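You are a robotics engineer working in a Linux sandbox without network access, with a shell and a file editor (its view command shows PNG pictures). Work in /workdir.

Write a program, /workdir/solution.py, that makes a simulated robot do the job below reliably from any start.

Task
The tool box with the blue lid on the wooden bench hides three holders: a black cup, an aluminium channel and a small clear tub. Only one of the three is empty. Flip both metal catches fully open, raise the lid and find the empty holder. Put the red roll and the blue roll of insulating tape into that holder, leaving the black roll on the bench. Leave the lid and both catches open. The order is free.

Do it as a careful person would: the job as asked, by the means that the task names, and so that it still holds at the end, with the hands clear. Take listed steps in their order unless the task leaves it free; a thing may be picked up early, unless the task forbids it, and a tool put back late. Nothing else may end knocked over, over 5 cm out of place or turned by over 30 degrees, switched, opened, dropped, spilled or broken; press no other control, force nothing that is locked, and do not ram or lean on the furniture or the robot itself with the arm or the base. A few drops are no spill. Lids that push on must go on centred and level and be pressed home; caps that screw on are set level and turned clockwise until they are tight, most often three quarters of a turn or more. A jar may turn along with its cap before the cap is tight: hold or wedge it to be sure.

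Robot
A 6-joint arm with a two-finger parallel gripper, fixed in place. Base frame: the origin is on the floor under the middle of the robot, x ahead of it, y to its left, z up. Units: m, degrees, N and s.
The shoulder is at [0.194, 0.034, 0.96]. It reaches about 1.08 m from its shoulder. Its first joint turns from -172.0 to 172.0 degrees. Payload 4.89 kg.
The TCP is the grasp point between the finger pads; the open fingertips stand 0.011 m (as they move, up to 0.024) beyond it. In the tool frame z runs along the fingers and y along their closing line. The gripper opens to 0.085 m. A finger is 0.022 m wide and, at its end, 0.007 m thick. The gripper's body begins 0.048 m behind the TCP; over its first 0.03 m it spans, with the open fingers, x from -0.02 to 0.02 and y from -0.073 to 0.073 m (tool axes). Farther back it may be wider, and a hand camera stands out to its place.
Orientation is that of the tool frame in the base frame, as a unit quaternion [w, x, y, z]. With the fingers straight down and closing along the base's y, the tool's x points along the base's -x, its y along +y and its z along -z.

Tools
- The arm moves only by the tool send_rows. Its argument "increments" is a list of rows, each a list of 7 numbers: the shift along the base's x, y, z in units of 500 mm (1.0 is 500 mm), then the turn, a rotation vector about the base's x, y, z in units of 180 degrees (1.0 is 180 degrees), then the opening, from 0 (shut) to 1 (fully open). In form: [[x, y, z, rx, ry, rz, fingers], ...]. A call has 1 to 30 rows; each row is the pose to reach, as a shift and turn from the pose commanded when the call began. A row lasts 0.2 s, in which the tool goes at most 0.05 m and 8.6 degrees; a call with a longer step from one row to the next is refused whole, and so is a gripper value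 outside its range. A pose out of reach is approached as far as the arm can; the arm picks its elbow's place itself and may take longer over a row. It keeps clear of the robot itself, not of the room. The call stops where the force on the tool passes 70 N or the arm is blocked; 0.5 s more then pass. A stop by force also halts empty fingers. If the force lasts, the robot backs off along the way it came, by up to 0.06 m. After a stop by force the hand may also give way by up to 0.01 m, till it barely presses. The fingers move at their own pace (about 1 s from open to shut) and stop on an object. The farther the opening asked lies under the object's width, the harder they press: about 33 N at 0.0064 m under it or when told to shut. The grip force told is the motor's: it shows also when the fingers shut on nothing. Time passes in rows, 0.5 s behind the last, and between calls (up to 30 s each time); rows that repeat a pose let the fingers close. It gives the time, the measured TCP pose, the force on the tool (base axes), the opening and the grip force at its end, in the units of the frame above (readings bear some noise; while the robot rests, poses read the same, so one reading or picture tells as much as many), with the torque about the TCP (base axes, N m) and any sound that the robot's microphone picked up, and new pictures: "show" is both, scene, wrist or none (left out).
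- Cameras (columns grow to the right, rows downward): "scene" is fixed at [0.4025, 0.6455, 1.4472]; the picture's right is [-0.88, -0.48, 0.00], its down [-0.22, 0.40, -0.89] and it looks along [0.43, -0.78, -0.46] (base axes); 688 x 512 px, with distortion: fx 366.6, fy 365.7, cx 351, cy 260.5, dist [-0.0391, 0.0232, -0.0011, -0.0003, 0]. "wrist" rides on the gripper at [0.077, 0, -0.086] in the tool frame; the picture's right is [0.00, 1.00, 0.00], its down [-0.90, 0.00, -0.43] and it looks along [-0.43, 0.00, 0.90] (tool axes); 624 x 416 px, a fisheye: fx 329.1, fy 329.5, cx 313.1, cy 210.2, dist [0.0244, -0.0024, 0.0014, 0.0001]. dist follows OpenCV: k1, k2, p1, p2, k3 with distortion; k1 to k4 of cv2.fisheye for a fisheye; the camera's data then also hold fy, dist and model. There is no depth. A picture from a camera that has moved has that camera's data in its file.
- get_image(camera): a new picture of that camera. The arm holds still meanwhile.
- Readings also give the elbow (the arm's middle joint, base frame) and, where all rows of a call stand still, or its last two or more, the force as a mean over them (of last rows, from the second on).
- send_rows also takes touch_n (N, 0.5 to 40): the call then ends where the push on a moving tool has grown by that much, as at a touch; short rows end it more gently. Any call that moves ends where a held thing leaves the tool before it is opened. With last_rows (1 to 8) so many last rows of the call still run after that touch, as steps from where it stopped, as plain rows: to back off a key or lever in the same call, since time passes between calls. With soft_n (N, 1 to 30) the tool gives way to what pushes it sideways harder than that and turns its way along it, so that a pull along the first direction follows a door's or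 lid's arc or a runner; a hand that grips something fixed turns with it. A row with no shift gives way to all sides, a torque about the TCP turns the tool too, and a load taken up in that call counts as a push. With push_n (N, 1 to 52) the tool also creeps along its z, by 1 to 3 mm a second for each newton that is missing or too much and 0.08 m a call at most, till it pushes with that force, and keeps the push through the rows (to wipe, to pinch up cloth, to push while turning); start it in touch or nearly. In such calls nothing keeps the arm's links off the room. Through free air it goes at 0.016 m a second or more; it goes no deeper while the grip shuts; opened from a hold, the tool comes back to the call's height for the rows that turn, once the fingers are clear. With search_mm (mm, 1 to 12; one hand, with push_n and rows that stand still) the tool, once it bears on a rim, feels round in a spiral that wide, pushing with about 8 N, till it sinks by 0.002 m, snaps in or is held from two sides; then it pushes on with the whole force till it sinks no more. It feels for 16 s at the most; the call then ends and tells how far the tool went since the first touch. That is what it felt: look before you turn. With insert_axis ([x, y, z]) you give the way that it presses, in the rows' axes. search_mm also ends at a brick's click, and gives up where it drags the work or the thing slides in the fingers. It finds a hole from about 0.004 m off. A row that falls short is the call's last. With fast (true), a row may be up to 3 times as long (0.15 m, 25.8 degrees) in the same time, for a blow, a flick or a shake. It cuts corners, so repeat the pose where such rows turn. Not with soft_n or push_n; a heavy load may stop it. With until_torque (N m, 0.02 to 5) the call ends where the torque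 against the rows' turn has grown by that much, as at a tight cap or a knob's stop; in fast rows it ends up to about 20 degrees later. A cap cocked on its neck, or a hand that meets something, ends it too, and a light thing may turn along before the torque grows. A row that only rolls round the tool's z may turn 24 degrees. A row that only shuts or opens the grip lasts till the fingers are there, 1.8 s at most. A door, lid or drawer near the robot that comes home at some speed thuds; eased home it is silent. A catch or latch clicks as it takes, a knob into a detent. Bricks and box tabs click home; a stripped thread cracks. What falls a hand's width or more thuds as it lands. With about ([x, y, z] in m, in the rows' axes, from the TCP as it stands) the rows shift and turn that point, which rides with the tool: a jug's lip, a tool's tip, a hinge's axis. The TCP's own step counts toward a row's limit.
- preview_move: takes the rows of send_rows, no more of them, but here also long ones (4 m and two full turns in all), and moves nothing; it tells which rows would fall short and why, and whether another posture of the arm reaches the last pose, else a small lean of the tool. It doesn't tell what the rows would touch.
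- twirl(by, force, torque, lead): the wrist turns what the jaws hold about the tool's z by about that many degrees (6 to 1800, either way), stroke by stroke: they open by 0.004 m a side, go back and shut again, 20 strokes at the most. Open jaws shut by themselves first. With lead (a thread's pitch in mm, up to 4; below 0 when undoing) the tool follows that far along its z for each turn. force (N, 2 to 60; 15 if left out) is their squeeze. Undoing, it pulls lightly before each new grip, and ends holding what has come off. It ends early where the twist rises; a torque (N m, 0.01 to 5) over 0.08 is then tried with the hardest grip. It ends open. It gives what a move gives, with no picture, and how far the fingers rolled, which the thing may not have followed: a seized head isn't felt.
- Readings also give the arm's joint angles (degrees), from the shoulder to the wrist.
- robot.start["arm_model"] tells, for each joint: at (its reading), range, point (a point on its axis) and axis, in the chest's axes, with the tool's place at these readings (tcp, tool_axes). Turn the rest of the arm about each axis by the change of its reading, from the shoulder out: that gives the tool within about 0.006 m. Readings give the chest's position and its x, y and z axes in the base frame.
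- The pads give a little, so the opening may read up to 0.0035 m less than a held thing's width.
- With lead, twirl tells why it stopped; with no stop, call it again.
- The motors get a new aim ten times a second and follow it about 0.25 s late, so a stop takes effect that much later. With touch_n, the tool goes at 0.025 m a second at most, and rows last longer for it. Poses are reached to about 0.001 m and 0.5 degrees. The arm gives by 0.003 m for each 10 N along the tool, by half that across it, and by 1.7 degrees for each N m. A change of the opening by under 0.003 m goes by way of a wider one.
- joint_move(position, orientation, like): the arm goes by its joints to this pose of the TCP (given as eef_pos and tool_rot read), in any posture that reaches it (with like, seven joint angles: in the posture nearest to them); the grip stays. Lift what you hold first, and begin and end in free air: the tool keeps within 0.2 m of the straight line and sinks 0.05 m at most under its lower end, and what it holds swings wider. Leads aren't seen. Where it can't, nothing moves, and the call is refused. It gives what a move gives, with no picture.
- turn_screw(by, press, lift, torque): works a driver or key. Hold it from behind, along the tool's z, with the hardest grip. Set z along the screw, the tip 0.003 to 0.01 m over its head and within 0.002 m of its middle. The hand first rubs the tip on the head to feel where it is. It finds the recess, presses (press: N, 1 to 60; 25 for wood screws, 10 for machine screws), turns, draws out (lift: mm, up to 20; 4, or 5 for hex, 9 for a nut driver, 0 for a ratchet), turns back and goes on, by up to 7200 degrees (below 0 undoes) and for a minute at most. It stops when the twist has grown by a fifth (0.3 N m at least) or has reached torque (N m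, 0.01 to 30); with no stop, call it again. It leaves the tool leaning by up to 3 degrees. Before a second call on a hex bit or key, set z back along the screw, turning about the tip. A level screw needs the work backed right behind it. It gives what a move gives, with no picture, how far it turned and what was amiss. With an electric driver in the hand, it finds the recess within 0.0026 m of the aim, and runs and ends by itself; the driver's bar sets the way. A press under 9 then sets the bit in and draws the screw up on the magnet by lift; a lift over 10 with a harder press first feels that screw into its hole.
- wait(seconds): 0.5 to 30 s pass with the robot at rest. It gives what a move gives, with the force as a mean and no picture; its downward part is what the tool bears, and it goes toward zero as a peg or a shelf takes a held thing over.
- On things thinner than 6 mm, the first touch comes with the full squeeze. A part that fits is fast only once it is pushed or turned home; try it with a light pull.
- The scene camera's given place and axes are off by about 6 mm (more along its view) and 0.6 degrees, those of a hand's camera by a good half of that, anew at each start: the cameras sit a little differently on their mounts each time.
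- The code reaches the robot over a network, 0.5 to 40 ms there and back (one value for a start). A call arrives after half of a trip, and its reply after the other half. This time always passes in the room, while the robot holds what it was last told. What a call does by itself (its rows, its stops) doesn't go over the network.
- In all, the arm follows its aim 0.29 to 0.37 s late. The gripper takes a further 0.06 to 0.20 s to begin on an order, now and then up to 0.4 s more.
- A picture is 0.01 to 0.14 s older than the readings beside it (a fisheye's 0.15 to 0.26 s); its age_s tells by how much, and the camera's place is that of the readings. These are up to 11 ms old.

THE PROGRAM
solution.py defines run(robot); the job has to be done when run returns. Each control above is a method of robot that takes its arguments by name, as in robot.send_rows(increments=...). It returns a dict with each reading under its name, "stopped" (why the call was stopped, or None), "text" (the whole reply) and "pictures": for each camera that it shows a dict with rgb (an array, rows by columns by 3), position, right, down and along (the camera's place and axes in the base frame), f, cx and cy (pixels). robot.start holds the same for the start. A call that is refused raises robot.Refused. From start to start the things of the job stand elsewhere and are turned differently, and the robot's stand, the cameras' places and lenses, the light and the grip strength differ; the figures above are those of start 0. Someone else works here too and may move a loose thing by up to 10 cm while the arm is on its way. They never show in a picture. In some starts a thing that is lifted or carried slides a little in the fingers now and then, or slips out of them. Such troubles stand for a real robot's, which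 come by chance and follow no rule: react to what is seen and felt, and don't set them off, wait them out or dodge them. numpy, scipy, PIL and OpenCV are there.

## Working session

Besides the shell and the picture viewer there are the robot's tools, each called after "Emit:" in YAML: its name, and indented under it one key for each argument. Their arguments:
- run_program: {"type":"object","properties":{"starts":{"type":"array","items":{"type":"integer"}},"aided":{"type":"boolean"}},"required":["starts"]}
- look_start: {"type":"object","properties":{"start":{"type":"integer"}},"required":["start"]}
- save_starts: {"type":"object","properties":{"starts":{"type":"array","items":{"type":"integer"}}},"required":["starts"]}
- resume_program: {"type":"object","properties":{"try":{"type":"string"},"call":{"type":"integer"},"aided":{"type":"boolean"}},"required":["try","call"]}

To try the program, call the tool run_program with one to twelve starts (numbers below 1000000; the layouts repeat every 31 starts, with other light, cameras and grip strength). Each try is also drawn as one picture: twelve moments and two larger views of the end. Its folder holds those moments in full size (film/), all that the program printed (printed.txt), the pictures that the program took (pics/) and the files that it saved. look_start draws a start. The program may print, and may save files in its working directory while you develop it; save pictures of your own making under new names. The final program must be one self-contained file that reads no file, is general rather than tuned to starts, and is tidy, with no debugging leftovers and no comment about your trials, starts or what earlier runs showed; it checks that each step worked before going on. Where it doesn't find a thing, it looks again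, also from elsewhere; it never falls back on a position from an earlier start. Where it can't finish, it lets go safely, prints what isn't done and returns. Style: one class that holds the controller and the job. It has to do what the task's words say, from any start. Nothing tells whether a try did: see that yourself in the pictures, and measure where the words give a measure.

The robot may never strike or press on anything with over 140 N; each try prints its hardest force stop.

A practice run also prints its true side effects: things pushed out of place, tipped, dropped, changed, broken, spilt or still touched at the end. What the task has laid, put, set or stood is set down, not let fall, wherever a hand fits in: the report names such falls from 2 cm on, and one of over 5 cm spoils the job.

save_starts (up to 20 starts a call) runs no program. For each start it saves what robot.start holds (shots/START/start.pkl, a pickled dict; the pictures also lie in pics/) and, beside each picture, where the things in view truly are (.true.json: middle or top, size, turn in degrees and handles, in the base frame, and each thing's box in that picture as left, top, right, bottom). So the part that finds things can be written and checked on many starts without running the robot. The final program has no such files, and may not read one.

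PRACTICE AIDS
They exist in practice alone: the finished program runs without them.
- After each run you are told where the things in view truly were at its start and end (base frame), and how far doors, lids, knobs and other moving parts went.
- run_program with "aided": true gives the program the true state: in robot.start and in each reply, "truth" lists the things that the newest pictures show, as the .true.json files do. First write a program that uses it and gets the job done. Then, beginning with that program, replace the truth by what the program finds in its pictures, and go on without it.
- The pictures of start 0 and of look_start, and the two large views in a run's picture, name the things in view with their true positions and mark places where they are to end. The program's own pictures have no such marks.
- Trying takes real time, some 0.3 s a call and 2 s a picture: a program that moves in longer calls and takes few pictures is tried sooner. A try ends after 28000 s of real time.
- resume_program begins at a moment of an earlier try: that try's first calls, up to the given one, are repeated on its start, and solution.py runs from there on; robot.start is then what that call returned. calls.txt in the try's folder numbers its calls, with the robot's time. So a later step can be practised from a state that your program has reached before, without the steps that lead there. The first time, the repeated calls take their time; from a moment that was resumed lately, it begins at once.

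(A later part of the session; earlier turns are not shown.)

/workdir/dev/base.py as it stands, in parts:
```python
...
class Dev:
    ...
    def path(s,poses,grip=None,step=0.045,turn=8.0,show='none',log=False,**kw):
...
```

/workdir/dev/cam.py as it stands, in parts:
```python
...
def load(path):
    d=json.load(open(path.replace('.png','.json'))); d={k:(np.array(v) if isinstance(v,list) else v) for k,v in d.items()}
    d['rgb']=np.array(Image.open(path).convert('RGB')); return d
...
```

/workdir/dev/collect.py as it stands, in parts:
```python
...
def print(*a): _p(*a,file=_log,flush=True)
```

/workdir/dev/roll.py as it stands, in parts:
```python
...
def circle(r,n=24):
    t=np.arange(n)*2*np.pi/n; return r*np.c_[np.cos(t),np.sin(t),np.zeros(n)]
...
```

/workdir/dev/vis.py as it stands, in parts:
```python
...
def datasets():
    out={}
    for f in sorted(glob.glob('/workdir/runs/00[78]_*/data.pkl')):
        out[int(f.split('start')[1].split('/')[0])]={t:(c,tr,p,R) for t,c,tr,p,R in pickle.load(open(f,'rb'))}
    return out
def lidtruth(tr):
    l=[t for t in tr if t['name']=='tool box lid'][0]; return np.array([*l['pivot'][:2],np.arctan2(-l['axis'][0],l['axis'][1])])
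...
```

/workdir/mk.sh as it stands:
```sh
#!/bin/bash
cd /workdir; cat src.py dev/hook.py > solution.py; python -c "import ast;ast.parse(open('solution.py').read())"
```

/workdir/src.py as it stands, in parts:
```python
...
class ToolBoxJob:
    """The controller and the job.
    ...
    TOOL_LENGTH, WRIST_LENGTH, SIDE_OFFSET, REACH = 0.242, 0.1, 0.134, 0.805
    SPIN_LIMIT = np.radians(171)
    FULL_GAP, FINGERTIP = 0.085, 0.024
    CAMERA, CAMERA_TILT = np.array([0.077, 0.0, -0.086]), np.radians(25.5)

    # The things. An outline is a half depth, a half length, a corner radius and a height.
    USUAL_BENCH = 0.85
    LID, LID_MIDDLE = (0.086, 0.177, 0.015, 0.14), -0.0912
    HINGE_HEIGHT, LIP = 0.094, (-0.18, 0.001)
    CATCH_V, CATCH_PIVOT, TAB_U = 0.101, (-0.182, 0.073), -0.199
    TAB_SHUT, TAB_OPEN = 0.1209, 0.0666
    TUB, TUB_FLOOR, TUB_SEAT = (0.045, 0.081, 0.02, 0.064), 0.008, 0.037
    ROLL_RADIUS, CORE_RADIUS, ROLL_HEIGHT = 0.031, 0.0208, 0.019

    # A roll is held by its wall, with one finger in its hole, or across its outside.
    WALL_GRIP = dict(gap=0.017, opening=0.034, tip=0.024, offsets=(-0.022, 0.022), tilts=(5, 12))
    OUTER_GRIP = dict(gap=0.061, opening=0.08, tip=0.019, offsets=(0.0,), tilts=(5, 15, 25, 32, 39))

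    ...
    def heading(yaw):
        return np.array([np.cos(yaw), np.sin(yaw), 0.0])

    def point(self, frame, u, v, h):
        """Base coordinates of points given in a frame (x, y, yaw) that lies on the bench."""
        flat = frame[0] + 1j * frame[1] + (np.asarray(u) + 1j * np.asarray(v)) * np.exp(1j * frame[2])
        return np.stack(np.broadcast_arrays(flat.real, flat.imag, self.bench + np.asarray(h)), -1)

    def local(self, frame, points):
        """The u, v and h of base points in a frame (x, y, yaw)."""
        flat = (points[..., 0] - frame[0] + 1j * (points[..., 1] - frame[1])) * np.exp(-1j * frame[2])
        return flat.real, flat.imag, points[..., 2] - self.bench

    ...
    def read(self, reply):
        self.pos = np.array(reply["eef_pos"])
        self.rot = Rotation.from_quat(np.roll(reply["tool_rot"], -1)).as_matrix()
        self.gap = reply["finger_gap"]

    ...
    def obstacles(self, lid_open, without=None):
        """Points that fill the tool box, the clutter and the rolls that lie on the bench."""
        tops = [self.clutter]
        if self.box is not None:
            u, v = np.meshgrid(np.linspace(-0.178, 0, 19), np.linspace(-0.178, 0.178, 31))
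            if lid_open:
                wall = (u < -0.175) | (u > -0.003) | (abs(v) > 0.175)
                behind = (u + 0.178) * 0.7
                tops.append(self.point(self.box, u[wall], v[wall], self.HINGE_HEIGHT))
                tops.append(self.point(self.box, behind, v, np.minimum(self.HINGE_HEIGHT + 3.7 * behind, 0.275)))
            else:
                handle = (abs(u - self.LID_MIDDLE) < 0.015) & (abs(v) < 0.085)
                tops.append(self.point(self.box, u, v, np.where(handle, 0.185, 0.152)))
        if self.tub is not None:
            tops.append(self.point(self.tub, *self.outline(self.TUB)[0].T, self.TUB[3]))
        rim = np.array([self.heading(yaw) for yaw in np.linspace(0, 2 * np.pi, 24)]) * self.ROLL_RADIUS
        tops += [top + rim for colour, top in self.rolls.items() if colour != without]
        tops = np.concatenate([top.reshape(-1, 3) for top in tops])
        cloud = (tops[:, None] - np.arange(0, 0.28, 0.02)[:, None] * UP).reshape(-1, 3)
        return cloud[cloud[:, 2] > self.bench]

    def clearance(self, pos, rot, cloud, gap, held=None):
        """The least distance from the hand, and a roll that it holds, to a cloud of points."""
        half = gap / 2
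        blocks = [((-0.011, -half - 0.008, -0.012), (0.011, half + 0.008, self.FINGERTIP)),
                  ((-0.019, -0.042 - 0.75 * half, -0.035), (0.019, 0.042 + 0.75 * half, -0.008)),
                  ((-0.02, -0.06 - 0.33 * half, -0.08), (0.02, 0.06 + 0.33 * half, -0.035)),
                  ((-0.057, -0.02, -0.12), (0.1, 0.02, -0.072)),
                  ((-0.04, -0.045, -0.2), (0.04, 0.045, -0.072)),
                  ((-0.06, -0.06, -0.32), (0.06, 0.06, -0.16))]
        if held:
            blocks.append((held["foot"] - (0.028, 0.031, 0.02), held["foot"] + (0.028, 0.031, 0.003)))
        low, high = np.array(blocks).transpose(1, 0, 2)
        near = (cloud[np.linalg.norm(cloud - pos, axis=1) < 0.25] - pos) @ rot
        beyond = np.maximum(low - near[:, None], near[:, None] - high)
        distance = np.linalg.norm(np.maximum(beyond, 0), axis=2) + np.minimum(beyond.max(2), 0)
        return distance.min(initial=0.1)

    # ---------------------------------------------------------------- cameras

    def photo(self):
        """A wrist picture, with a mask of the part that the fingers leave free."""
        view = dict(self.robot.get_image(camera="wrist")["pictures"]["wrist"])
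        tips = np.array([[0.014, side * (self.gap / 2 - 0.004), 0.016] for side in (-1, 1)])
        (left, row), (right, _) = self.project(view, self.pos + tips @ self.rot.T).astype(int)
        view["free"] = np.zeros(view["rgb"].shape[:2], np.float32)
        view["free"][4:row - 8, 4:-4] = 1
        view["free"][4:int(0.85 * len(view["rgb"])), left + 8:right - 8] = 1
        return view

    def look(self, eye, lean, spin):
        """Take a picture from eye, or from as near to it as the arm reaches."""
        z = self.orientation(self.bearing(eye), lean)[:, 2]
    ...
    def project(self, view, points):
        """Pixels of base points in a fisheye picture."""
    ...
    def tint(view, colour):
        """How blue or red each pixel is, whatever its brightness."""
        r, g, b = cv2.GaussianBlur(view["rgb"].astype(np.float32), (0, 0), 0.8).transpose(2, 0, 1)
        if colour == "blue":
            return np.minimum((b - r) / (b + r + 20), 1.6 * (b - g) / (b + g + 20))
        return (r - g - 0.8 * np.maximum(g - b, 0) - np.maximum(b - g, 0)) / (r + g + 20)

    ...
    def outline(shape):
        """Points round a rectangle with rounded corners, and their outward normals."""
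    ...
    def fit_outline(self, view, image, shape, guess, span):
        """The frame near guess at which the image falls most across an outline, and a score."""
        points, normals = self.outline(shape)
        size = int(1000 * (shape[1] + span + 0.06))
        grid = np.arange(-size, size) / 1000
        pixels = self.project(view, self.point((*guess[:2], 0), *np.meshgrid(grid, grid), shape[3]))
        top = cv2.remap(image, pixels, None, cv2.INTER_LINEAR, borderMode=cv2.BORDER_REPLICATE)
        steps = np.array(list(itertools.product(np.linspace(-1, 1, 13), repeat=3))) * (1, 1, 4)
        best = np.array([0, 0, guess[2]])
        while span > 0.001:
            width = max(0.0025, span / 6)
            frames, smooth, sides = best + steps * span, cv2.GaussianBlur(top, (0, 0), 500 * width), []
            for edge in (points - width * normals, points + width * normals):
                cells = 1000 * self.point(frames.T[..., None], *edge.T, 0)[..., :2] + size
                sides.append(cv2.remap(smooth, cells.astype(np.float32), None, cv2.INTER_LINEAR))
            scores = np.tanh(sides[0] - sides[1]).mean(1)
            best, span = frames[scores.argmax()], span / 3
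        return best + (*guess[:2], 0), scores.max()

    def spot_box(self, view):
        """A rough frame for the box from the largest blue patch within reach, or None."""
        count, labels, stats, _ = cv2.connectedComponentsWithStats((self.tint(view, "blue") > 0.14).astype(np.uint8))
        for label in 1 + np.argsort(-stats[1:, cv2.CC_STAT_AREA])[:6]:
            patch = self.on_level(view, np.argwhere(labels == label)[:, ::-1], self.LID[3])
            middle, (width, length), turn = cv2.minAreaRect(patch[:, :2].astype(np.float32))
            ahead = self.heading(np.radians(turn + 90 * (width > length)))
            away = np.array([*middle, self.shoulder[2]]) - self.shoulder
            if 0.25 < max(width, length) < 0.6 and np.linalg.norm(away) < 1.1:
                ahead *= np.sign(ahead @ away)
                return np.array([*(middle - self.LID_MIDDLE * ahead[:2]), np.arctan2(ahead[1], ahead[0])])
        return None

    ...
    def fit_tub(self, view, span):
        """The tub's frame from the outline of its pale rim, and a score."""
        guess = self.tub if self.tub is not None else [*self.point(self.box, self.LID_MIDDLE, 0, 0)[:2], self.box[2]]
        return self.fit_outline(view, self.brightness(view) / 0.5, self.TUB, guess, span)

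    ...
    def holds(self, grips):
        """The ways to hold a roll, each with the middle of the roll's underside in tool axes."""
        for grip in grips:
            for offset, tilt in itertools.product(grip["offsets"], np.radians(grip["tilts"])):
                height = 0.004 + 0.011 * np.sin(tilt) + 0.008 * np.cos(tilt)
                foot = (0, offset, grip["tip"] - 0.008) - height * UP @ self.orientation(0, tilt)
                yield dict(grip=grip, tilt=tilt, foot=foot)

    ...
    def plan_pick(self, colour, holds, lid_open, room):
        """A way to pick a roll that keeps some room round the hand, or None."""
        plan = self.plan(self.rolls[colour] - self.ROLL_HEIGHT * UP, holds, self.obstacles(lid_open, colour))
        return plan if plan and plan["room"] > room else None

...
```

```bash
cd /workdir; python - <<'E'
s=open('src.py').read()
a=s.index("        if self.box is not None:\n            u, v = np.meshgrid(np.linspace(-0.178"); b=s.index("        if self.tub is not None:\n            tops.append")
s=s[:a]+'''        if self.box is not None:
            for shape in [self.BODY] if lid_open else [self.BODY, self.LID]:
                u, v = self.outline(shape)[0].T
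                tops.append(self.point(self.box, self.LID_MIDDLE + u, v, shape[3]))
            if lid_open:
                u, v = np.meshgrid(np.linspace(0, 0.12, 13), np.linspace(-0.177, 0.177, 31))
                tops.append(self.point(self.box, u, v, np.minimum(self.BODY[3] + 3.7 * u, 0.275)))
            else:
                u, v = np.meshgrid(np.linspace(-0.07, 0.07, 11), np.linspace(-0.16, 0.16, 25))
                handle = (abs(u) < 0.015) & (abs(v) < 0.085)
                tops.append(self.point(self.box, self.LID_MIDDLE + u, v, np.where(handle, 0.185, 0.152)))
'''+s[b:]
s=s.replace('''    HINGE_HEIGHT, LIP = 0.094, (-0.18, 0.001)
''','''    BODY, LIP = (0.089, 0.179, 0.015, 0.094), (-0.18, 0.001)
''')
a=s.index("        half = gap / 2\n        blocks"); b=s.index("    # ---------------------------------------------------------------- cameras")
s=s[:a]+'''        # The middle (x, y, z) and the half sizes of each block, and the radius of its edges along z.
        blocks = [(0, 0, 0.006, 0.011, 0.008 + gap / 2, 0.018, 0),
                  (0, 0, -0.02, 0.018, 0.043 + 0.36 * gap, 0.012, 0.004),
                  (0, 0, -0.055, 0.019, 0.062 + 0.13 * gap, 0.025, 0.004),
                  (0.0215, 0, -0.096, 0.0785, 0.016, 0.024, 0.004),
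                  (0, 0, -0.136, 0.039, 0.039, 0.064, 0.039),
                  (0, 0, -0.25, 0.055, 0.055, 0.08, 0.055)]
        if held:
            blocks.append((*(held["foot"] - (0, 0, 0.008)), 0.031, 0.031, 0.012, 0.031))
        middles, sizes, radii = np.split(np.array(blocks), [3, 6], axis=1)
        near = (cloud[np.linalg.norm(cloud - pos, axis=1) < 0.25] - pos) @ rot
        beyond = abs(near[:, None] - middles) - sizes
        flat = beyond[..., :2] + radii
        across = np.linalg.norm(np.maximum(flat, 0), axis=2) + np.minimum(flat.max(2), 0) - radii[:, 0]
        beyond = np.stack([across, beyond[..., 2]], axis=2)
        return (np.linalg.norm(np.maximum(beyond, 0), axis=2) + np.minimum(beyond.max(2), 0)).min(initial=0.1)

'''+s[b:]
open('src.py','w').write(s)
E
cat > dev/feas.py <<'E'
import sys,pickle,json; sys.path[:0]=['/workdir','/workdir/dev']
from vis import *
import src
for s in range(31):
    class R: start=pickle.load(open(f'/workdir/shots/{s}/start.pkl','rb'))
    tr=json.load(open(f'/workdir/shots/{s}/pics/000_scene.true.json'))['things']+json.load(open(f'/workdir/shots/{s}/pics/000_wrist.true.json'))['things']
    j=src.ToolBoxJob(R); j.box=lidtruth(tr); T={tuple(t['centre']) for t in tr if 'tape' in t['name']}
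    j.rolls={str(i):np.array(t)+[0,0,0.01] for i,t in enumerate(T)}; j.rolls['k']=j.point(j.box,-0.021,-0.28,0.019)
    t=np.linspace(0,6.28,30); j.clutter=np.r_[j.point(j.box,0.154+0.04*np.cos(t),-0.34+0.04*np.sin(t),0.095),j.point(j.box,0.09+0.025*np.cos(t),-0.574+0.025*np.sin(t),0.085)]
    line=''
    for c in j.rolls:
        if c=='k': continue
        line+=' | %s r%.2f'%(np.round(j.local(j.box,j.rolls[c])[:2],2),np.hypot(j.rolls[c][0]-.06,j.rolls[c][1]))
        for g,lo in (([j.WALL_GRIP],True),([j.OUTER_GRIP,j.WALL_GRIP],False)):
            p=j.plan_pick(c,j.holds(g),lo,-1); line+=' %s'%(p and 'g%d t%d %.0fmm'%(p['grip']['gap']*1e3,np.degrees(p['tilt']),p['room']*1e3))
            if p and p['room']>0.008: break
    print(s,line)
E
python dev/feas.py
```

```text
0  | [-0.18 -0.48] r0.83 g17 t5 100mm | [ 0.09 -0.44] r1.03 None g61 t39 31mm
1  | [-0.15 -0.39] r0.83 g17 t5 70mm | [-0.11 -0.26] r0.81 g17 t5 30mm
2  | [ 0.07 -0.3 ] r0.82 g17 t12 25mm | [ 0.05 -0.47] r0.83 g17 t5 25mm
3  | [ 0.01 -0.36] r0.92 g17 t12 34mm | [-0.04 -0.46] r0.92 g17 t12 50mm
4  | [-0.18 -0.41] r0.77 g17 t5 47mm | [-0.16 -0.3 ] r0.73 g17 t5 30mm
5  | [-0.05 -0.46] r0.93 g17 t12 70mm | [-0.15 -0.35] r0.79 g17 t5 63mm
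6  | [-0.17 -0.39] r0.77 g17 t5 81mm | [-0.01 -0.37] r0.90 g17 t12 27mm
7  | [-0.17 -0.36] r0.80 g17 t5 61mm | [-0.12 -0.25] r0.80 g17 t5 25mm
8  | [-0.15 -0.38] r0.83 g17 t5 42mm | [-0.12 -0.27] r0.80 g17 t5 27mm
9  | [ 0.12 -0.44] r0.83 g17 t5 28mm | [-0.16 -0.27] r0.55 g17 t5 44mm
10  | [ 0.05 -0.19] r0.93 g17 t12 -16mm g17 t12 14mm | [-0.05 -0.43] r0.91 g17 t12 48mm
11  | [ 0.06 -0.47] r1.03 None g61 t32 37mm | [-0.15 -0.41] r0.81 g17 t5 100mm
12  | [-0.16 -0.45] r0.79 g17 t5 55mm | [-0.06 -0.48] r0.88 g17 t5 50mm
13  | [-0.17 -0.36] r0.80 g17 t5 100mm | [ 0.06 -0.37] r1.01 None g61 t32 29mm
14  | [-0.18 -0.43] r0.76 g17 t5 81mm | [-0.04 -0.43] r0.88 g17 t5 49mm
15  | [-0.17 -0.33] r0.72 g17 t5 62mm | [-0.03 -0.43] r0.89 g17 t5 47mm
16  | [-0.1  -0.39] r0.85 g17 t5 39mm | [-0.18 -0.29] r0.74 g17 t5 58mm
17  | [-0.1  -0.46] r0.84 g17 t5 38mm | [-0.   -0.45] r0.92 g17 t12 40mm
18  | [-0.05 -0.43] r0.92 g17 t12 46mm | [-0.17 -0.38] r0.78 g17 t5 89mm
19  | [-0.14 -0.46] r0.85 g17 t5 55mm | [-0.17 -0.35] r0.77 g17 t5 56mm
20  | [-0.16 -0.27] r0.70 g17 t5 46mm | [ 0.1  -0.45] r1.01 None g61 t32 26mm
21  | [ 0.02 -0.36] r0.95 None g61 t14 36mm | [-0.1  -0.32] r0.82 g17 t5 29mm
22  | [ 0.06 -0.25] r0.77 g17 t12 20mm | [ 0.13 -0.45] r0.84 g17 t5 26mm
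23  | [ 0.05 -0.4 ] r0.96 None g61 t25 43mm | [-0.13 -0.46] r0.84 g17 t5 98mm
24  | [ 0.07 -0.24] r0.93 g17 t12 20mm | [-0.17 -0.33] r0.74 g17 t5 94mm
25  | [-0.03 -0.47] r0.93 g17 t12 73mm | [-0.17 -0.37] r0.76 g17 t5 75mm
26  | [ 0.11 -0.47] r0.82 g17 t5 27mm | [-0.12 -0.37] r0.58 g17 t5 55mm
27  | [-0.17 -0.42] r0.83 g17 t5 63mm | [-0.11 -0.26] r0.81 g17 t5 31mm
28  | [-0.1  -0.41] r0.89 g17 t5 75mm | [-0.12 -0.27] r0.80 g17 t5 43mm
29  | [-0.08 -0.41] r0.83 g17 t5 40mm | [-0.17 -0.24] r0.69 g17 t12 27mm
30  | [ 0.06 -0.37] r0.96 None g61 t25 29mm | [-0.11 -0.47] r0.86 g17 t5 95mm
```

```bash
cd /workdir; ./mk.sh
```

```text
(no output)
```

Emit:
run_program:
  starts: [127,103,104]

```text
start 127: the program ran to its end; ended at 537 s after 244 calls; force stops 0; side effects: none; picture: runs/010_start127/film.png
truly, at the start (base frame, m): left tool box catch middle [0.454, 0.498, 0.951], turned to 0.0 degrees (shut 0.0, open 100.0); right tool box catch middle [0.597, 0.355, 0.951], turned to 0.0 degrees (shut 0.0, open 100.0); tool box lid middle [0.592, 0.493, 0.986], turned to -0.0 degrees (shut 0.0, open 105.0); insulating tape middle [0.954, 0.204, 0.859], turned -18.0 degrees; insulating tape middle [0.926, 0.312, 0.859], turned 158.0 degrees
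truly, at the end (base frame, m): left tool box catch middle [0.439, 0.483, 0.913], turned to 100.0 degrees (shut 0.0, open 100.0); right tool box catch middle [0.581, 0.341, 0.913], turned to 100.0 degrees (shut 0.0, open 100.0); tool box lid middle [0.704, 0.605, 1.024], turned to 105.0 degrees (shut 0.0, open 105.0); insulating tape middle [0.954, 0.204, 0.859], turned -18.0 degrees; spare parts box middle [0.54, 0.549, 0.884], turned -46.0 degrees; insulating tape middle [0.641, 0.502, 0.884], turned -170.0 degrees; bench scale tare button middle [0.339, 0.699, 0.869], slid to -0.0 (shut 0.0, open 0.002); bench scale middle [0.361, 0.799, 0.859], turned -45.0 degrees
truly, parts that move: left tool box catch turns from 0 (shut) to 100 (open) degrees: 0 at the start, 0 to 100 on the way, 100 at the end; right tool box catch turns from 0 (shut) to 100 (open) degrees: 0 at the start, 0 to 100 on the way, 100 at the end; tool box lid turns from 0 (shut) to 105 (open) degrees: -0 at the start, -0 to 105 on the way, 105 at the end; spray cleaner trigger turns from 0 (shut) to 20 (open) degrees: -0 at the start, -0 to -0 on the way, -0 at the end; right side bench drawer slides from 0 (shut) to 415 (open) mm: 0 at the start, 0 to 0 on the way, 0 at the end; left side bench drawer slides from 0 (shut) to 415 (open) mm: 0 at the start, 0 to 0 on the way, 0 at the end; bench scale tare button slides from 0 (shut) to 2 (open) mm: -0 at the start, -0 to -0 on the way, -0 at the end
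Trying to put the red roll into the tub: the roll did not come to rest where it should.
Trying to put the red roll into the tub: the tub is no longer where it was seen.
Trying to put the red roll into the tub: the roll did not come to rest where it should.
Trying to put the red roll into the tub: the roll did not come to rest where it should.
Trying to put the red roll into the tub: the roll slipped out of the fingers.
Trying to put the red roll into the tub: the red roll is not in sight.
Not done: put the red roll into the tub; put the blue roll into the tub; check the result.

start 103: the program ran to its end; ended at 433 s after 249 calls; force stops 0; side effects: none; picture: runs/010_start103/film.png
truly, at the start (base frame, m): left tool box catch middle [0.454, 0.568, 0.951], turned to 0.0 degrees (shut 0.0, open 100.0); right tool box catch middle [0.597, 0.426, 0.951], turned to 0.0 degrees (shut 0.0, open 100.0); tool box lid middle [0.592, 0.564, 0.986], turned to -0.0 degrees (shut 0.0, open 105.0); insulating tape middle [0.83, 0.528, 0.859], turned -124.0 degrees; insulating tape middle [0.926, 0.288, 0.859], turned 116.0 degrees
truly, at the end (base frame, m): left tool box catch middle [0.44, 0.555, 0.913], turned to 100.0 degrees (shut 0.0, open 100.0); right tool box catch middle [0.582, 0.412, 0.913], turned to 100.0 degrees (shut 0.0, open 100.0); tool box lid middle [0.705, 0.676, 1.024], turned to 105.0 degrees (shut 0.0, open 105.0); insulating tape middle [0.757, 0.334, 0.859], turned -136.0 degrees; spare parts box middle [0.542, 0.62, 0.884], turned -45.0 degrees; insulating tape middle [0.915, 0.305, 0.859], turned 103.0 degrees; batch card middle [0.976, 0.156, 0.85], turned 45.0 degrees; insulating tape middle [0.841,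 0.417, 0.859], turned -45.0 degrees; date stamp middle [1.131, 0.283, 0.891], turned -45.0 degrees; lab beaker middle [1.008, 0.499, 0.897], turned -45.0 degrees; right side bench drawer middle [0.96, 0.318, 0.728], slid to 0.0 (shut 0.0, open 0.415); sponge middle [1.075, 0.057, 0.866]; ink pad middle [1.174, 0.155, 0.858], turned -45.0 degrees; fifty millimetre setting block middle [0.683, 0.527, 0.883], turned -45.0 degrees; sorting cup middle [0.683, 0.527, 0.886], turned -45.0 degrees; aluminium channel middle [0.629, 0.467, 0.86], turned -45.0 degrees
truly, parts that move: left tool box catch turns from 0 (shut) to 100 (open) degrees: 0 at the start, 0 to 100 on the way, 100 at the end; right tool box catch turns from 0 (shut) to 100 (open) degrees: 0 at the start, 0 to 100 on the way, 100 at the end; tool box lid turns from 0 (shut) to 105 (open) degrees: -0 at the start, -0 to 105 on the way, 105 at the end; spray cleaner trigger turns from 0 (shut) to 20 (open) degrees: -0 at the start, -0 to -0 on the way, -0 at the end; right side bench drawer slides from 0 (shut) to 415 (open) mm: 0 at the start, 0 to 0 on the way, 0 at the end; left side bench drawer slides from 0 (shut) to 415 (open) mm: 0 at the start, 0 to 0 on the way, 0 at the end; bench scale tare button slides from 0 (shut) to 2 (open) mm: -0 at the start, -0 to -0 on the way, -0 at the end
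Trying to put the red roll into the tub: the roll did not come to rest where it should.
Trying to put the red roll into the tub: the roll did not come to rest where it should.
Trying to put the red roll into the tub: the roll did not come to rest where it should.
Backing away: the roll slipped out of the fingers.
Trying to put the red roll into the tub: the roll did not come to rest where it should.
Backing away: the roll slipped out of the fingers.
Trying to put the red roll into the tub: the tub is no longer where it was seen.
Trying to put the red roll into the tub: the tub is no longer where it was seen.
Not done: put the red roll into the tub; put the blue roll into the tub; check the result.

start 104: the program ran to its end; ended at 20 s after 24 calls; force stops 0; side effects: none; picture: runs/010_start104/film.png
truly, at the start (base frame, m): left tool box catch middle [0.454, 0.569, 0.951], turned to 0.0 degrees (shut 0.0, open 100.0); right tool box catch middle [0.597, 0.426, 0.951], turned to 0.0 degrees (shut 0.0, open 100.0); tool box lid middle [0.592, 0.564, 0.986], turned to -0.0 degrees (shut 0.0, open 105.0); insulating tape middle [0.841, 0.23, 0.859], turned 136.0 degrees; insulating tape middle [1.027, 0.341, 0.859], turned 65.0 degrees
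truly, at the end (base frame, m): left tool box catch middle [0.454, 0.569, 0.951], turned to 0.0 degrees (shut 0.0, open 100.0); right tool box catch middle [0.597, 0.426, 0.951], turned to 0.0 degrees (shut 0.0, open 100.0); tool box lid middle [0.592, 0.564, 0.986], turned to -0.0 degrees (shut 0.0, open 105.0); insulating tape middle [0.841, 0.23, 0.859], turned 136.0 degrees; insulating tape middle [1.027, 0.341, 0.859], turned 65.0 degrees; tool box middle [0.594, 0.566, 0.896], turned -45.0 degrees
truly, parts that move: left tool box catch turns from 0 (shut) to 100 (open) degrees: 0 at the start, 0 to 0 on the way, 0 at the end; right tool box catch turns from 0 (shut) to 100 (open) degrees: 0 at the start, 0 to 0 on the way, 0 at the end; tool box lid turns from 0 (shut) to 105 (open) degrees: -0 at the start, -0 to -0 on the way, -0 at the end; bench scale tare button slides from 0 (shut) to 2 (open) mm: -0 at the start, -0 to -0 on the way, -0 at the end
Trying to find the box and the rolls: the shut lid is not in sight.
Trying to find the box and the rolls: the shut lid is not in sight.
Trying to find the box and the rolls: the shut lid is not in sight.
Trying to find the box and the rolls: the shut lid is not in sight.
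Trying to find the box and the rolls: the shut lid is not in sight.
Trying to find the box and the rolls: the shut lid is not in sight.
Not done: find the box and the rolls; open the right catch; open the left catch; get the red roll within easy reach; get the blue roll within easy reach; raise the lid; find the empty holder; put the red roll into the tub; put the blue roll into the tub; check the result.
```

```bash
cd /workdir; head -12 runs/010_start104/log.txt | cut -c1-200; echo; grep -n -A75 '> find_empty' runs/010_start127/log.txt | cut -c1-230; ls runs/010_start127/pics | head -3
```

```text
> survey []
    1 image
  = spot_box [0.6278, 0.6292, 0.7031] 
    2 t3 12 rows  [-0.1797, -0.0055, 0.3378] F [-0.5, -0.1, 0.2] gap 0.0851 q 47.0 -0.2 
    3 image
! survey RuntimeError('the shut lid is not in sight')
> recover []
    4 t5 4 rows  [-0.183, -0.0033, 0.4184] F [-0.2, 0.4, 0.3] gap 0.0851 q 22.9 -0.1 
> survey []
    5 image
  = spot_box [0.6284, 0.6299, 0.7052] 
    6 t6 4 rows  [-0.182, -0.0033, 0.3355] F [0.9, -0.1, 0.7] gap 0.0851 q 47.8 -0.1 

82:> find_empty_holder []
83-    61 t121 3 rows  [-0.1865, -0.0223, 0.3386] F [-0.8, -1.7, -0.6] gap 0.0851 q 56.1 0.0 
84-    62 t125 15 rows  [-0.1405, 0.0153, 0.3256] F [-0.9, -0.1, 0.1] gap 0.0851 q 64.8 91.8 
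85-    63 t128 14 rows  [-0.1033, 0.0468, 0.3138] F [0.4, -0.8, -0.7] gap 0.0851 q 71.2 165.2 
86-    64 image
87-    65 t130 6 rows  [-0.181, 0.0794, 0.3063] F [-0.8, -0.1, -0.1] gap 0.0851 q 96.9 164.9 
88-    66 image
89-    67 t132 5 rows  [-0.2252, -0.0018, 0.3057] F [0.3, 0.3, 1.2] gap 0.0851 q 110.5 164.8 
90-    68 image
91-    69 t134 5 rows  [-0.1833, -0.0851, 0.3072] F [-0.4, -0.3, -0.3] gap 0.0851 q 95.1 165.1 
92-    70 image
93-    71 t136 5 rows  [-0.1071, -0.0519, 0.3153] F [0.7, 0.4, -0.3] gap 0.0851 q 70.2 165.4 
94-    72 image
95-  = fit_tub [[0.5404, 0.5479, 0.7811], 0.7498] 
96-  = fit_tub [[0.5408, 0.5475, 0.7836], 0.7054] 
97-  = fit_tub [[0.5402, 0.5471, 0.7827], 0.7286] 
98-  = fit_tub [[0.5412, 0.5471, 0.7803], 0.8353] 
99-  = fit_tub [[0.5412, 0.5477, 0.7827], 0.8922] 
100-> stow ['red']
101-> make_handy ['red']
102-  = plan_pick {'grip': 0.017, 'tilt': 0.2094, 'pos': [0.9117, 0.2941, 0.8795], 'room': 0.0272, 'merit': 0.0186} 
103-  = plan_pick {'grip': 0.017, 'tilt': 0.2094, 'pos': [0.9117, 0.2941, 0.8795], 'room': 0.0272, 'merit': 0.0186} 
104-> pick ['red', {'grip': 0.017, 'tilt': 0.2094, 'pos': [0.9117, 0.2941, 0.8795], 'room': 0.0272, 'merit': 0.0186}]
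105-    73 t140 17 rows  [-0.0727, -0.1583, 0.2486] F [-0.2, 0.5, -0.5] gap 0.0851 q 63.3 60.1 
106-    74 t144 17 rows  [-0.0419, -0.26, 0.1858] F [0.4, 0.3, -0.2] gap 0.0851 q 51.3 -44.8 
107-    75 t149 17 rows  [-0.01, -0.3528, 0.1287] F [0.6, 0.4, 0.4] gap 0.0851 q 30.5 -137.2 
108-    76 t151 3 rows  [-0.01, -0.3527, 0.1288] F [0.1, -0.6, 0.2] gap 0.0341 q 30.5 -137.2 
109-    77 image
110-    78 t152 4 rows  [-0.0099, -0.3647, 0.0655] F [-0.5, 0.0, 0.2] gap 0.0341 q 36.3 -137.9 
111-    79 t155 9 rows T3 [-0.0088, -0.3662, 0.0291] F [-0.9, 0.2, 0.0] gap 0.0341 q 38.9 -137.9 
112-    80 t157 3 rows  [-0.0088, -0.3662, 0.0294] F [0.0, -0.3, 0.4] gap 0.0177 q 38.8 -137.9 
113-    81 t158 3 rows  [-0.0077, -0.3663, 0.0656] F [-0.1, 0.0, -0.5] gap 0.0177 q 35.1 -137.9 
114-    82 t163 22 rows  [-0.0623, -0.314, 0.0647] F [0.7, -1.0, -0.4] gap 0.0172 q 61.4 8.6 
115-    83 t168 22 rows  [-0.1111, -0.2704, 0.0666] F [0.0, -0.4, -0.1] gap 0.0172 q 78.0 142.5 
116-    84 t172 16 rows  [-0.0928, 0.0915, 0.1514] F [0.1, -0.7, -0.2] gap 0.0168 q 81.1 171.6 
117-    85 image
118-  = fit_tub [[0.5606, 0.5636, 0.7953], 0.3981] 
119-    86 t174 4 rows  [-0.0675, 0.0886, 0.1072] F [0.4, 0.2, -1.2] gap 0.0168 q 79.6 171.0 
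120-> set_down [[0.5481, 0.5725, 0.8877]]
121-    87 t176 20 rows T3 [-0.0679, 0.087, 0.0932] F [0.2, -0.5, 1.3] gap 0.0168 q 80.7 170.9 ["stopped in row 6: the force on the tool changed by as much as was asked; the commanded pose now lies on the row's line, as far along 
122-! set_down RuntimeError('the roll did not come to rest where it should')
123-! stow RuntimeError('the roll did not come to rest where it should')
124-> recover []
125-    88 t177 3 rows  [-0.0675, 0.089, 0.1332] F [0.0, -0.3, -1.2] gap 0.0159 q 77.5 171.1 
126-    89 t182 19 rows  [-0.0502, -0.0719, 0.1644] F [0.5, 0.4, -0.7] gap 0.0166 q 66.9 61.9 
127-    90 t187 19 rows  [-0.0319, -0.2377, 0.1652] F [0.4, 0.2, -0.4] gap 0.0166 q 50.0 -53.6 
128-    91 t191 19 rows  [-0.0083, -0.3638, 0.0662] F [-0.1, 0.0, -0.3] gap 0.0166 q 35.9 -137.8 
129-    92 t194 12 rows T3 [-0.0083, -0.3652, 0.0334] F [0.0, -0.2, 1.9] gap 0.0166 q 38.7 -137.8 ["stopped in row 10: the force on the tool changed by as much as was asked; the commanded pose now lies on the row's line, as far al
130-    93 t196 3 rows  [-0.0082, -0.3651, 0.0334] F [0.0, 1.5, 0.6] gap 0.0223 q 38.7 -137.8 
131-    94 t198 6 rows  [-0.0107, -0.3566, 0.0714] F [-0.5, -0.1, 0.3] gap 0.0223 q 37.5 -137.4 
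132-    95 t200 4 rows  [-0.0158, -0.3417, 0.1384] F [0.0, -0.3, 0.7] gap 0.0223 q 33.7 -136.8 
133-> stow ['red']
134-> make_handy ['red']
135-> find_roll ['red']
136-    96 t202 3 rows  [-0.0157, -0.3418, 0.1386] F [0.2, -0.3, -0.3] gap 0.0851 q 33.4 -136.7 
137-    97 t206 17 rows  [-0.0785, -0.3456, 0.202] F [0.3, 0.4, 0.5] gap 0.0851 q 56.0 -27.9 
138-    98 t210 16 rows  [-0.1365, -0.3479, 0.2581] F [0.9, -0.4, 0.9] gap 0.0851 q 68.7 75.0 
139-    99 t214 16 rows  [-0.1888, -0.35, 0.3087] F [-0.1, -0.1, 0.2] gap 0.0851 q 77.4 165.3 
140-    100 image
141-  = search [0.925, 0.3108, 0.8687] 
142-    101 t216 6 rows  [-0.0347, -0.3028, 0.3108] F [0.2, 0.5, 0.1] gap 0.0851 q 41.0 164.8 
143-    102 image
144-    103 t218 6 rows  [-0.1069, -0.2796, 0.3067] F [-0.3, 0.7, -0.8] gap 0.0851 q 78.5 165.1 
145-    104 image
146-    105 t219 5 rows  [-0.1668, -0.3662, 0.3053] F [0.7, 0.0, -0.1] gap 0.0851 q 82.8 165.0 
147-    106 image
148-    107 t221 6 rows  [-0.1302, -0.4348, 0.3097] F [-0.7, 0.5, -0.4] gap 0.0851 q 51.8 164.7 
149-    108 image
150-    109 t223 5 rows  [-0.0693, -0.3854, 0.3177] F [-0.5, 0.8, 0.3] gap 0.0851 q 22.8 165.2 
151-    110 image
152-  = locate None {'red': [0.9251, 0.3109, 0.8687]}
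153-  = map_clutter None 2277
154-  = plan_pick {'grip': 0.017, 'tilt': 0.2094, 'pos': [0.9072, 0.2977, 0.8795], 'room': 0.0381, 'merit': 0.0188} 
155-  = plan_pick {'grip': 0.017, 'tilt': 0.2094, 'pos': [0.9072, 0.2977, 0.8795], 'room': 0.0381, 'merit': 0.0188} 
156-> pick ['red', {'grip': 0.017, 'tilt': 0.2094, 'pos': [0.9072, 0.2977, 0.8795], 'room': 0.0381, 'merit': 0.0188}]
157-    111 t229 23 rows  [-0.037, -0.3652, 0.2196] F [0.2, -0.1, -0.4] gap 0.0851 q 27.0 15.4 
000_scene.json
000_scene.png
000_wrist.json
```

```bash
cd /workdir; cat > dev/rec.py <<'E'
import sys,pickle,glob; sys.path[:0]=['/workdir','/workdir/dev']
import numpy as np,cv2
from PIL import Image
from scipy.spatial.transform import Rotation
np.set_printoptions(suppress=True,precision=4,linewidth=200)
def unpack(rep):
    rep=dict(rep); rep['pictures']={k:dict(v,rgb=cv2.imdecode(v['rgb'],1)) for k,v in rep['pictures'].items()}; return rep
def load(name):
    st,rec=pickle.load(open(glob.glob('/workdir/runs/*%s/rec.pkl'%name)[-1],'rb')); return unpack(st),[None]+[(a,b,unpack(c)) for a,b,c in rec]
def pic(rec,n): return list(rec[n][2]['pictures'].values())[0]
def sheet(ims,cols=3,w=520,out='/workdir/v/m.png'):
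    ims=[cv2.resize(i,(w,w*2//3),interpolation=cv2.INTER_AREA) for i in ims]; ims+=[ims[0]*0]*(-len(ims)%cols)
    Image.fromarray(np.vstack([np.hstack(ims[i:i+cols]) for i in range(0,len(ims),cols)])).save(out)
if __name__=='__main__':
    ims=[]
    for a in sys.argv[1:]:
        name,ns=a.split(':'); st,rec=load(name)
        for n in ns.split(','):
            im=pic(rec,int(n))['rgb'].copy(); cv2.putText(im,name[-3:]+':'+n,(5,20),0,0.6,(255,255,0),2); ims.append(im)
    sheet(ims)
E
grep -n -B1 -E 'fit_tub|^! ' runs/010_start127/log.txt | tail -42 | cut -c1-200 | grep -E 'image|fit_tub|slip'; grep -B3 -A3 slipped runs/010_start127/log.txt runs/010_start103/log.txt -h| cut -c1-260;  grep -B4 -A1 'blue\|image' runs/010_start103/log.txt | grep -B1 fit_tub | tail -18
```

```text
94-    72 image
95:  = fit_tub [[0.5404, 0.5479, 0.7811], 0.7498] 
96:  = fit_tub [[0.5408, 0.5475, 0.7836], 0.7054] 
97:  = fit_tub [[0.5402, 0.5471, 0.7827], 0.7286] 
98:  = fit_tub [[0.5412, 0.5471, 0.7803], 0.8353] 
99:  = fit_tub [[0.5412, 0.5477, 0.7827], 0.8922] 
117-    85 image
118:  = fit_tub [[0.5606, 0.5636, 0.7953], 0.3981] 
168-    122 image
169:  = fit_tub [[0.5588, 0.5305, 0.9183], 0.2957] 
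214-    156 image
215:  = fit_tub [[0.5718, 0.5605, 0.7946], 0.349] 
264-    192 image
265:  = fit_tub [[0.5751, 0.5584, 0.7953], 0.3507] 
314:! stow RuntimeError('the roll slipped out of the fingers')
334-    243 image
    225 t502 22 rows  [-0.063, -0.3113, 0.0941] F [0.1, 0.3, -0.7] gap 0.0174 q 57.8 17.7 
    226 t507 22 rows  [-0.1117, -0.2702, 0.0636] F [-0.4, -0.3, -0.3] gap 0.0174 q 78.3 143.4 
    227 t510 16 rows  [-0.0773, -0.0312, 0.1622] F [0.7, -0.8, 0.0] gap 0.0 q 76.7 162.7 ['stopped in row 12: the held thing left the tool; the commanded pose is now the measured one']
! stow RuntimeError('the roll slipped out of the fingers')
> recover []
    228 t512 4 rows  [-0.0968, -0.0334, 0.2417] F [-0.6, -0.7, 0.0] gap 0.0 q 72.0 162.1 
> stow ['red']
--
> recover []
    162 t290 3 rows  [-0.0569, 0.0674, 0.1339] F [-1.0, -0.3, -0.5] gap 0.0167 q 62.1 170.7 
    163 t295 20 rows  [-0.0582, -0.4473, 0.0634] F [-0.2, -0.1, 0.6] gap 0.0 q 36.1 158.2 
! recover RuntimeError('the roll slipped out of the fingers')
> stow ['red']
> make_handy ['red']
> find_roll ['red']
--
    189 t332 3 rows  [-0.0589, 0.054, 0.1328] F [0.2, -0.7, 0.1] gap 0.0166 q 63.1 170.9 
    190 t337 19 rows  [-0.0625, -0.4441, 0.0666] F [0.2, 0.0, -0.4] gap 0.0166 q 38.1 158.0 
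    191 t339 12 rows T3 [-0.061, -0.4441, 0.0447] F [0.5, 0.6, 0.2] gap 0.0 q 39.5 158.1 ["stopped in row 8: the force on the tool changed by as much as was asked; the commanded pose now lies on the row's line, as far along as the tool got"]
! recover RuntimeError('the roll slipped out of the fingers')
> stow ['red']
> make_handy ['red']
> find_roll ['red']
--
    97 image
  = fit_tub [[0.5621, 0.6388, 0.7748], 0.4274] 
--
    128 image
  = fit_tub [[0.5745, 0.6344, 0.8237], 0.3331] 
--
    159 image
  = fit_tub [[0.5802, 0.629, 0.7844], 0.3151] 
--
    186 image
  = fit_tub [[0.5884, 0.6205, 0.7718], 0.3152] 
--
    214 image
  = fit_tub [[0.5723, 0.5908, 0.7748], 0.284] 
--
    243 image
  = fit_tub [[0.5578, 0.6399, 0.9422], 0.2793] 
```

```bash
cd /workdir; python dev/rec.py 010_start104:1,3 010_start127:85,243,64,72 010_start103:97,128,159
```

```text
(no output)
```

View /workdir/v/m.png

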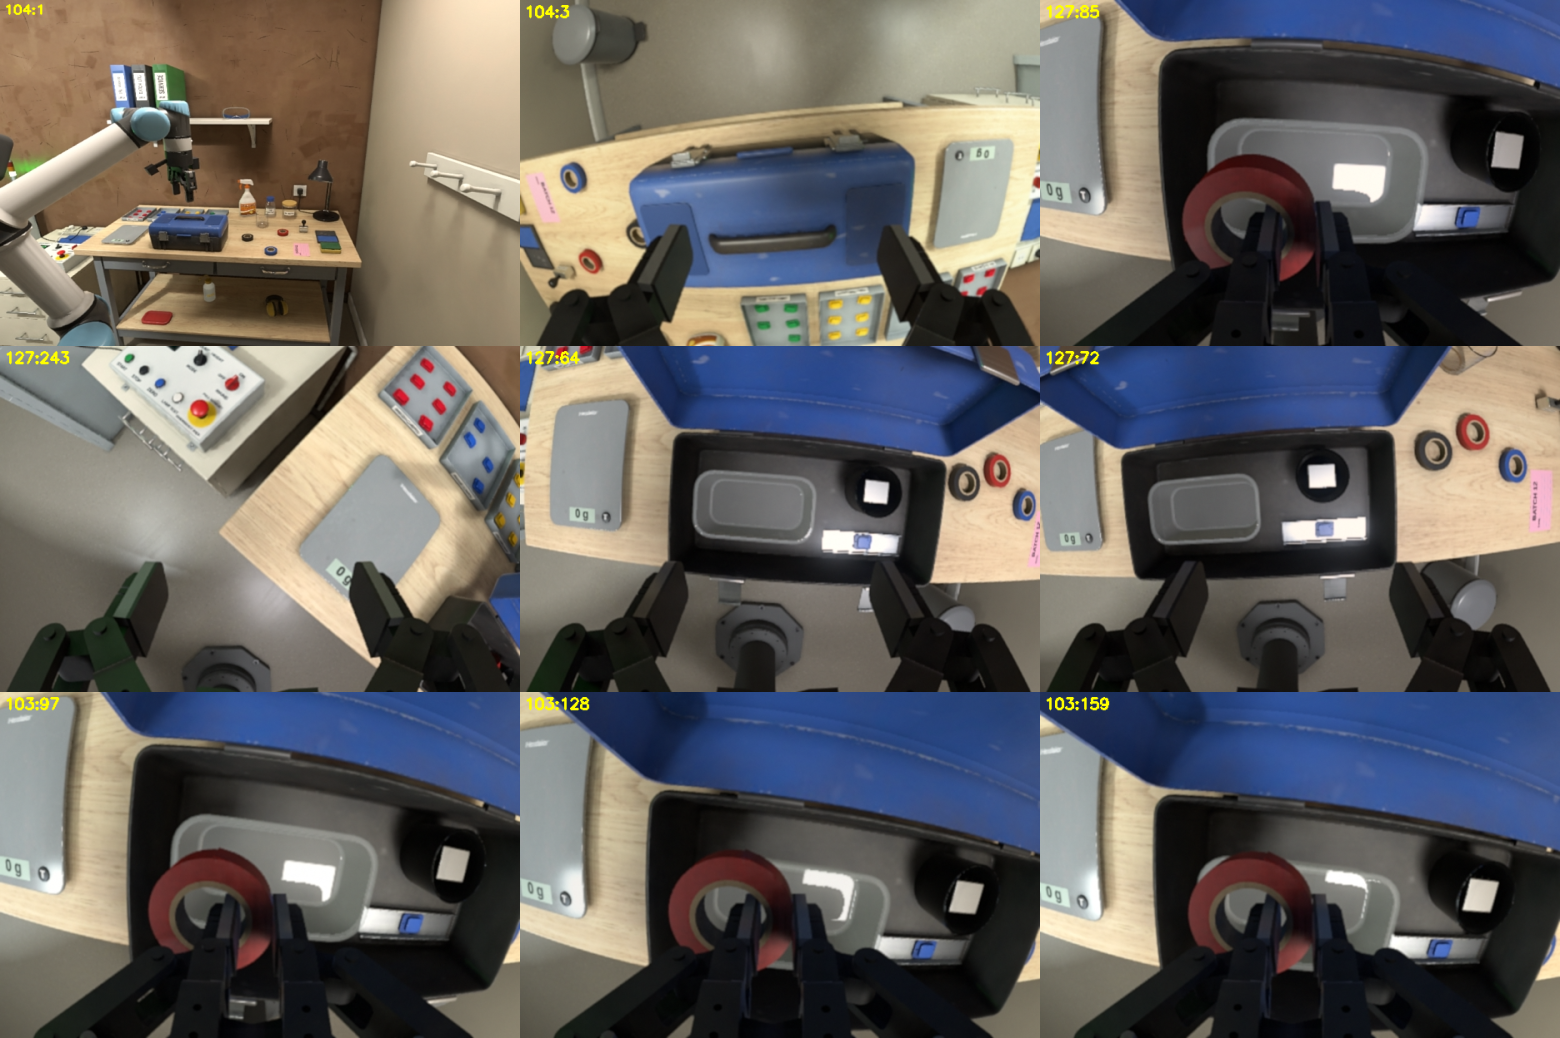

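```bash
cd /workdir; python - <<'E'
s=open('src.py').read()
s=s.replace('''        view["free"][4:int(0.85 * len(view["rgb"])), left + 8:right - 8] = 1
''','''        view["free"][4:int(0.85 * len(view["rgb"])), left + 8:right - 8] = 1
        if self.held:
            roll = np.r_[self.circle(0.036), self.circle(0.036) - (0, 0, 0.025)] + self.held["foot"]
            cv2.fillConvexPoly(view["free"], cv2.convexHull(self.project(view, self.pos + roll @ self.rot.T).astype(np.int32)), 0)
''')
s=s.replace('''    def point(self, frame''','''    def circle(self, radius):
        return radius * np.array([self.heading(yaw) for yaw in np.radians(np.arange(0, 360, 15))])

    def point(self, frame''')
s=s.replace('''        rim = np.array([self.heading(yaw) for yaw in np.linspace(0, 2 * np.pi, 24)]) * self.ROLL_RADIUS
        tops += [top + rim for''','''        tops += [top + self.circle(self.ROLL_RADIUS) for''')
a=s.index("        top = cv2.remap(image, pixels, None, cv2.INTER_LINEAR, borderMode"); b=s.index("    def spot_box")
s=s[:a]+'''        top = cv2.remap(np.dstack([image * view["free"], view["free"]]), pixels, None, cv2.INTER_LINEAR)
        steps = np.array(list(itertools.product(np.linspace(-1, 1, 21), repeat=3))) * (1, 1, 3)
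        best = np.array([0, 0, guess[2]])
        while span > 0.001:
            width = max(0.0025, span / 10)
            frames, smooth, sides = best + steps * span, cv2.GaussianBlur(top, (0, 0), 500 * width), []
            for edge in (points - width * normals, points + width * normals):
                cells = 1000 * self.point(frames.T[..., None], *edge.T, 0)[..., :2] + size
                sides.append(cv2.remap(smooth, cells.astype(np.float32), None, cv2.INTER_LINEAR))
            values, free = np.moveaxis(sides, -1, 0)
            inner, outer = values / np.maximum(free, 0.5)
            seen = free.min(0) > 0.5
            scores = (np.tanh(inner - outer) * seen).sum(1) / np.maximum(seen.sum(1), 0.4 * len(points))
            best, span = frames[scores.argmax()], span / 4
        return best + (*guess[:2], 0), scores.max()

'''+s[b:]
open('src.py','w').write(s)
E
cat >> dev/rec.py <<'E'
def job(name):
    import src
    st,rec=load(name)
    class R: start=st
    j=src.ToolBoxJob(R)
    def view(n):
        j.read(rec[n][2]); R.get_image=staticmethod(lambda camera:rec[n][2]); return j.photo()
    log=open(glob.glob('/workdir/runs/*%s/log.txt'%name)[-1]).read().split('\n')
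    for l in log:
        if '= calibrate' in l: j.mount,j.bench=eval(l.split('None')[1]); j.mount=np.array(j.mount); j.seen_bench=j.bench
    b=[l for l in log if '= fit_box' in l or '= spot_box' in l]; j.box=np.array(eval(b[min(2,len(b)-1)].split('_box')[1]))
    return j,view,rec
E
cat > /tmp/a.py <<'E'
import sys; sys.path.insert(0,'dev')
from rec import *
import time
j,view,rec=job('010_start104'); v=view(3); guess=[*j.point(j.box,j.LID_MIDDLE,0,0)[:2],j.box[2]]
t=time.time(); print(j.fit_outline(v,j.tint(v,'blue')/0.3,j.LID,guess,0.12),time.time()-t,'true 0.5935 0.5655 .785')
for name,ns,true in (('010_start127',(85,122,156,192),(0.5408,0.5475,0.783)),('010_start103',(97,128,159,186,214,243),(0.542,0.619,0.785))):
    j,view,rec=job(name); j.held=dict(foot=np.array([-0.0029,-0.022,0.0298]))
    for n in ns:
        j.tub=np.array(true); v=view(n); print(name,n,[(np.round(r[0]-true,4),round(r[1],2)) for r in (j.fit_tub(v,s) for s in (0.01,0.03,0.1))])
from vis import datasets,lidtruth
D=datasets(); M=pickle.load(open('dev/mount2.pkl','rb')); rng=np.random.default_rng(0); j.held=None
for s in D:
    j.mount,j.bench,_=M[s]; j.seen_bench=j.bench; P=lidtruth(D[s]['start'][1]); line=''
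    def vw(t,gap):
        c,_,j.pos,j.rot=D[s][t]; j.gap=gap; j.robot.get_image=staticmethod(lambda camera:{'pictures':{'wrist':c}}); return j.photo()
    for t,gap in (('boxA',0.085),('boxC',0.085),('catches',0)):
        v=vw(t,gap); g=[*j.point(P,j.LID_MIDDLE+rng.uniform(-.08,.08),rng.uniform(-.08,.08),0)[:2],P[2]+rng.uniform(-.2,.2)]
        b,sc=j.fit_outline(v,j.tint(v,'blue')/0.3,j.LID,g,0.12); u,vv,_=j.local(P,np.array([*b[:2],0])); line+=' %s %.2f'%(np.round([(u-j.LID_MIDDLE)*1e3,vv*1e3,np.degrees(b[2]-P[2])],1),sc)
    print(s,line)
E
python /tmp/a.py
```

```text
Traceback (most recent call last):
  File "/tmp/a.py", line 4, in <module>
    j,view,rec=job('010_start104'); v=view(3); guess=[*j.point(j.box,j.LID_MIDDLE,0,0)[:2],j.box[2]]
                                      ~~~~^^^
  File "/workdir/dev/rec.py", line 27, in view
    j.read(rec[n][2]); R.get_image=staticmethod(lambda camera:rec[n][2]); return j.photo()
    ~~~~~~^^^^^^^^^^^
  File "/workdir/src.py", line 117, in read
    self.pos = np.array(reply["eef_pos"])
                        ~~~~~^^^^^^^^^^^
KeyError: 'eef_pos'
```

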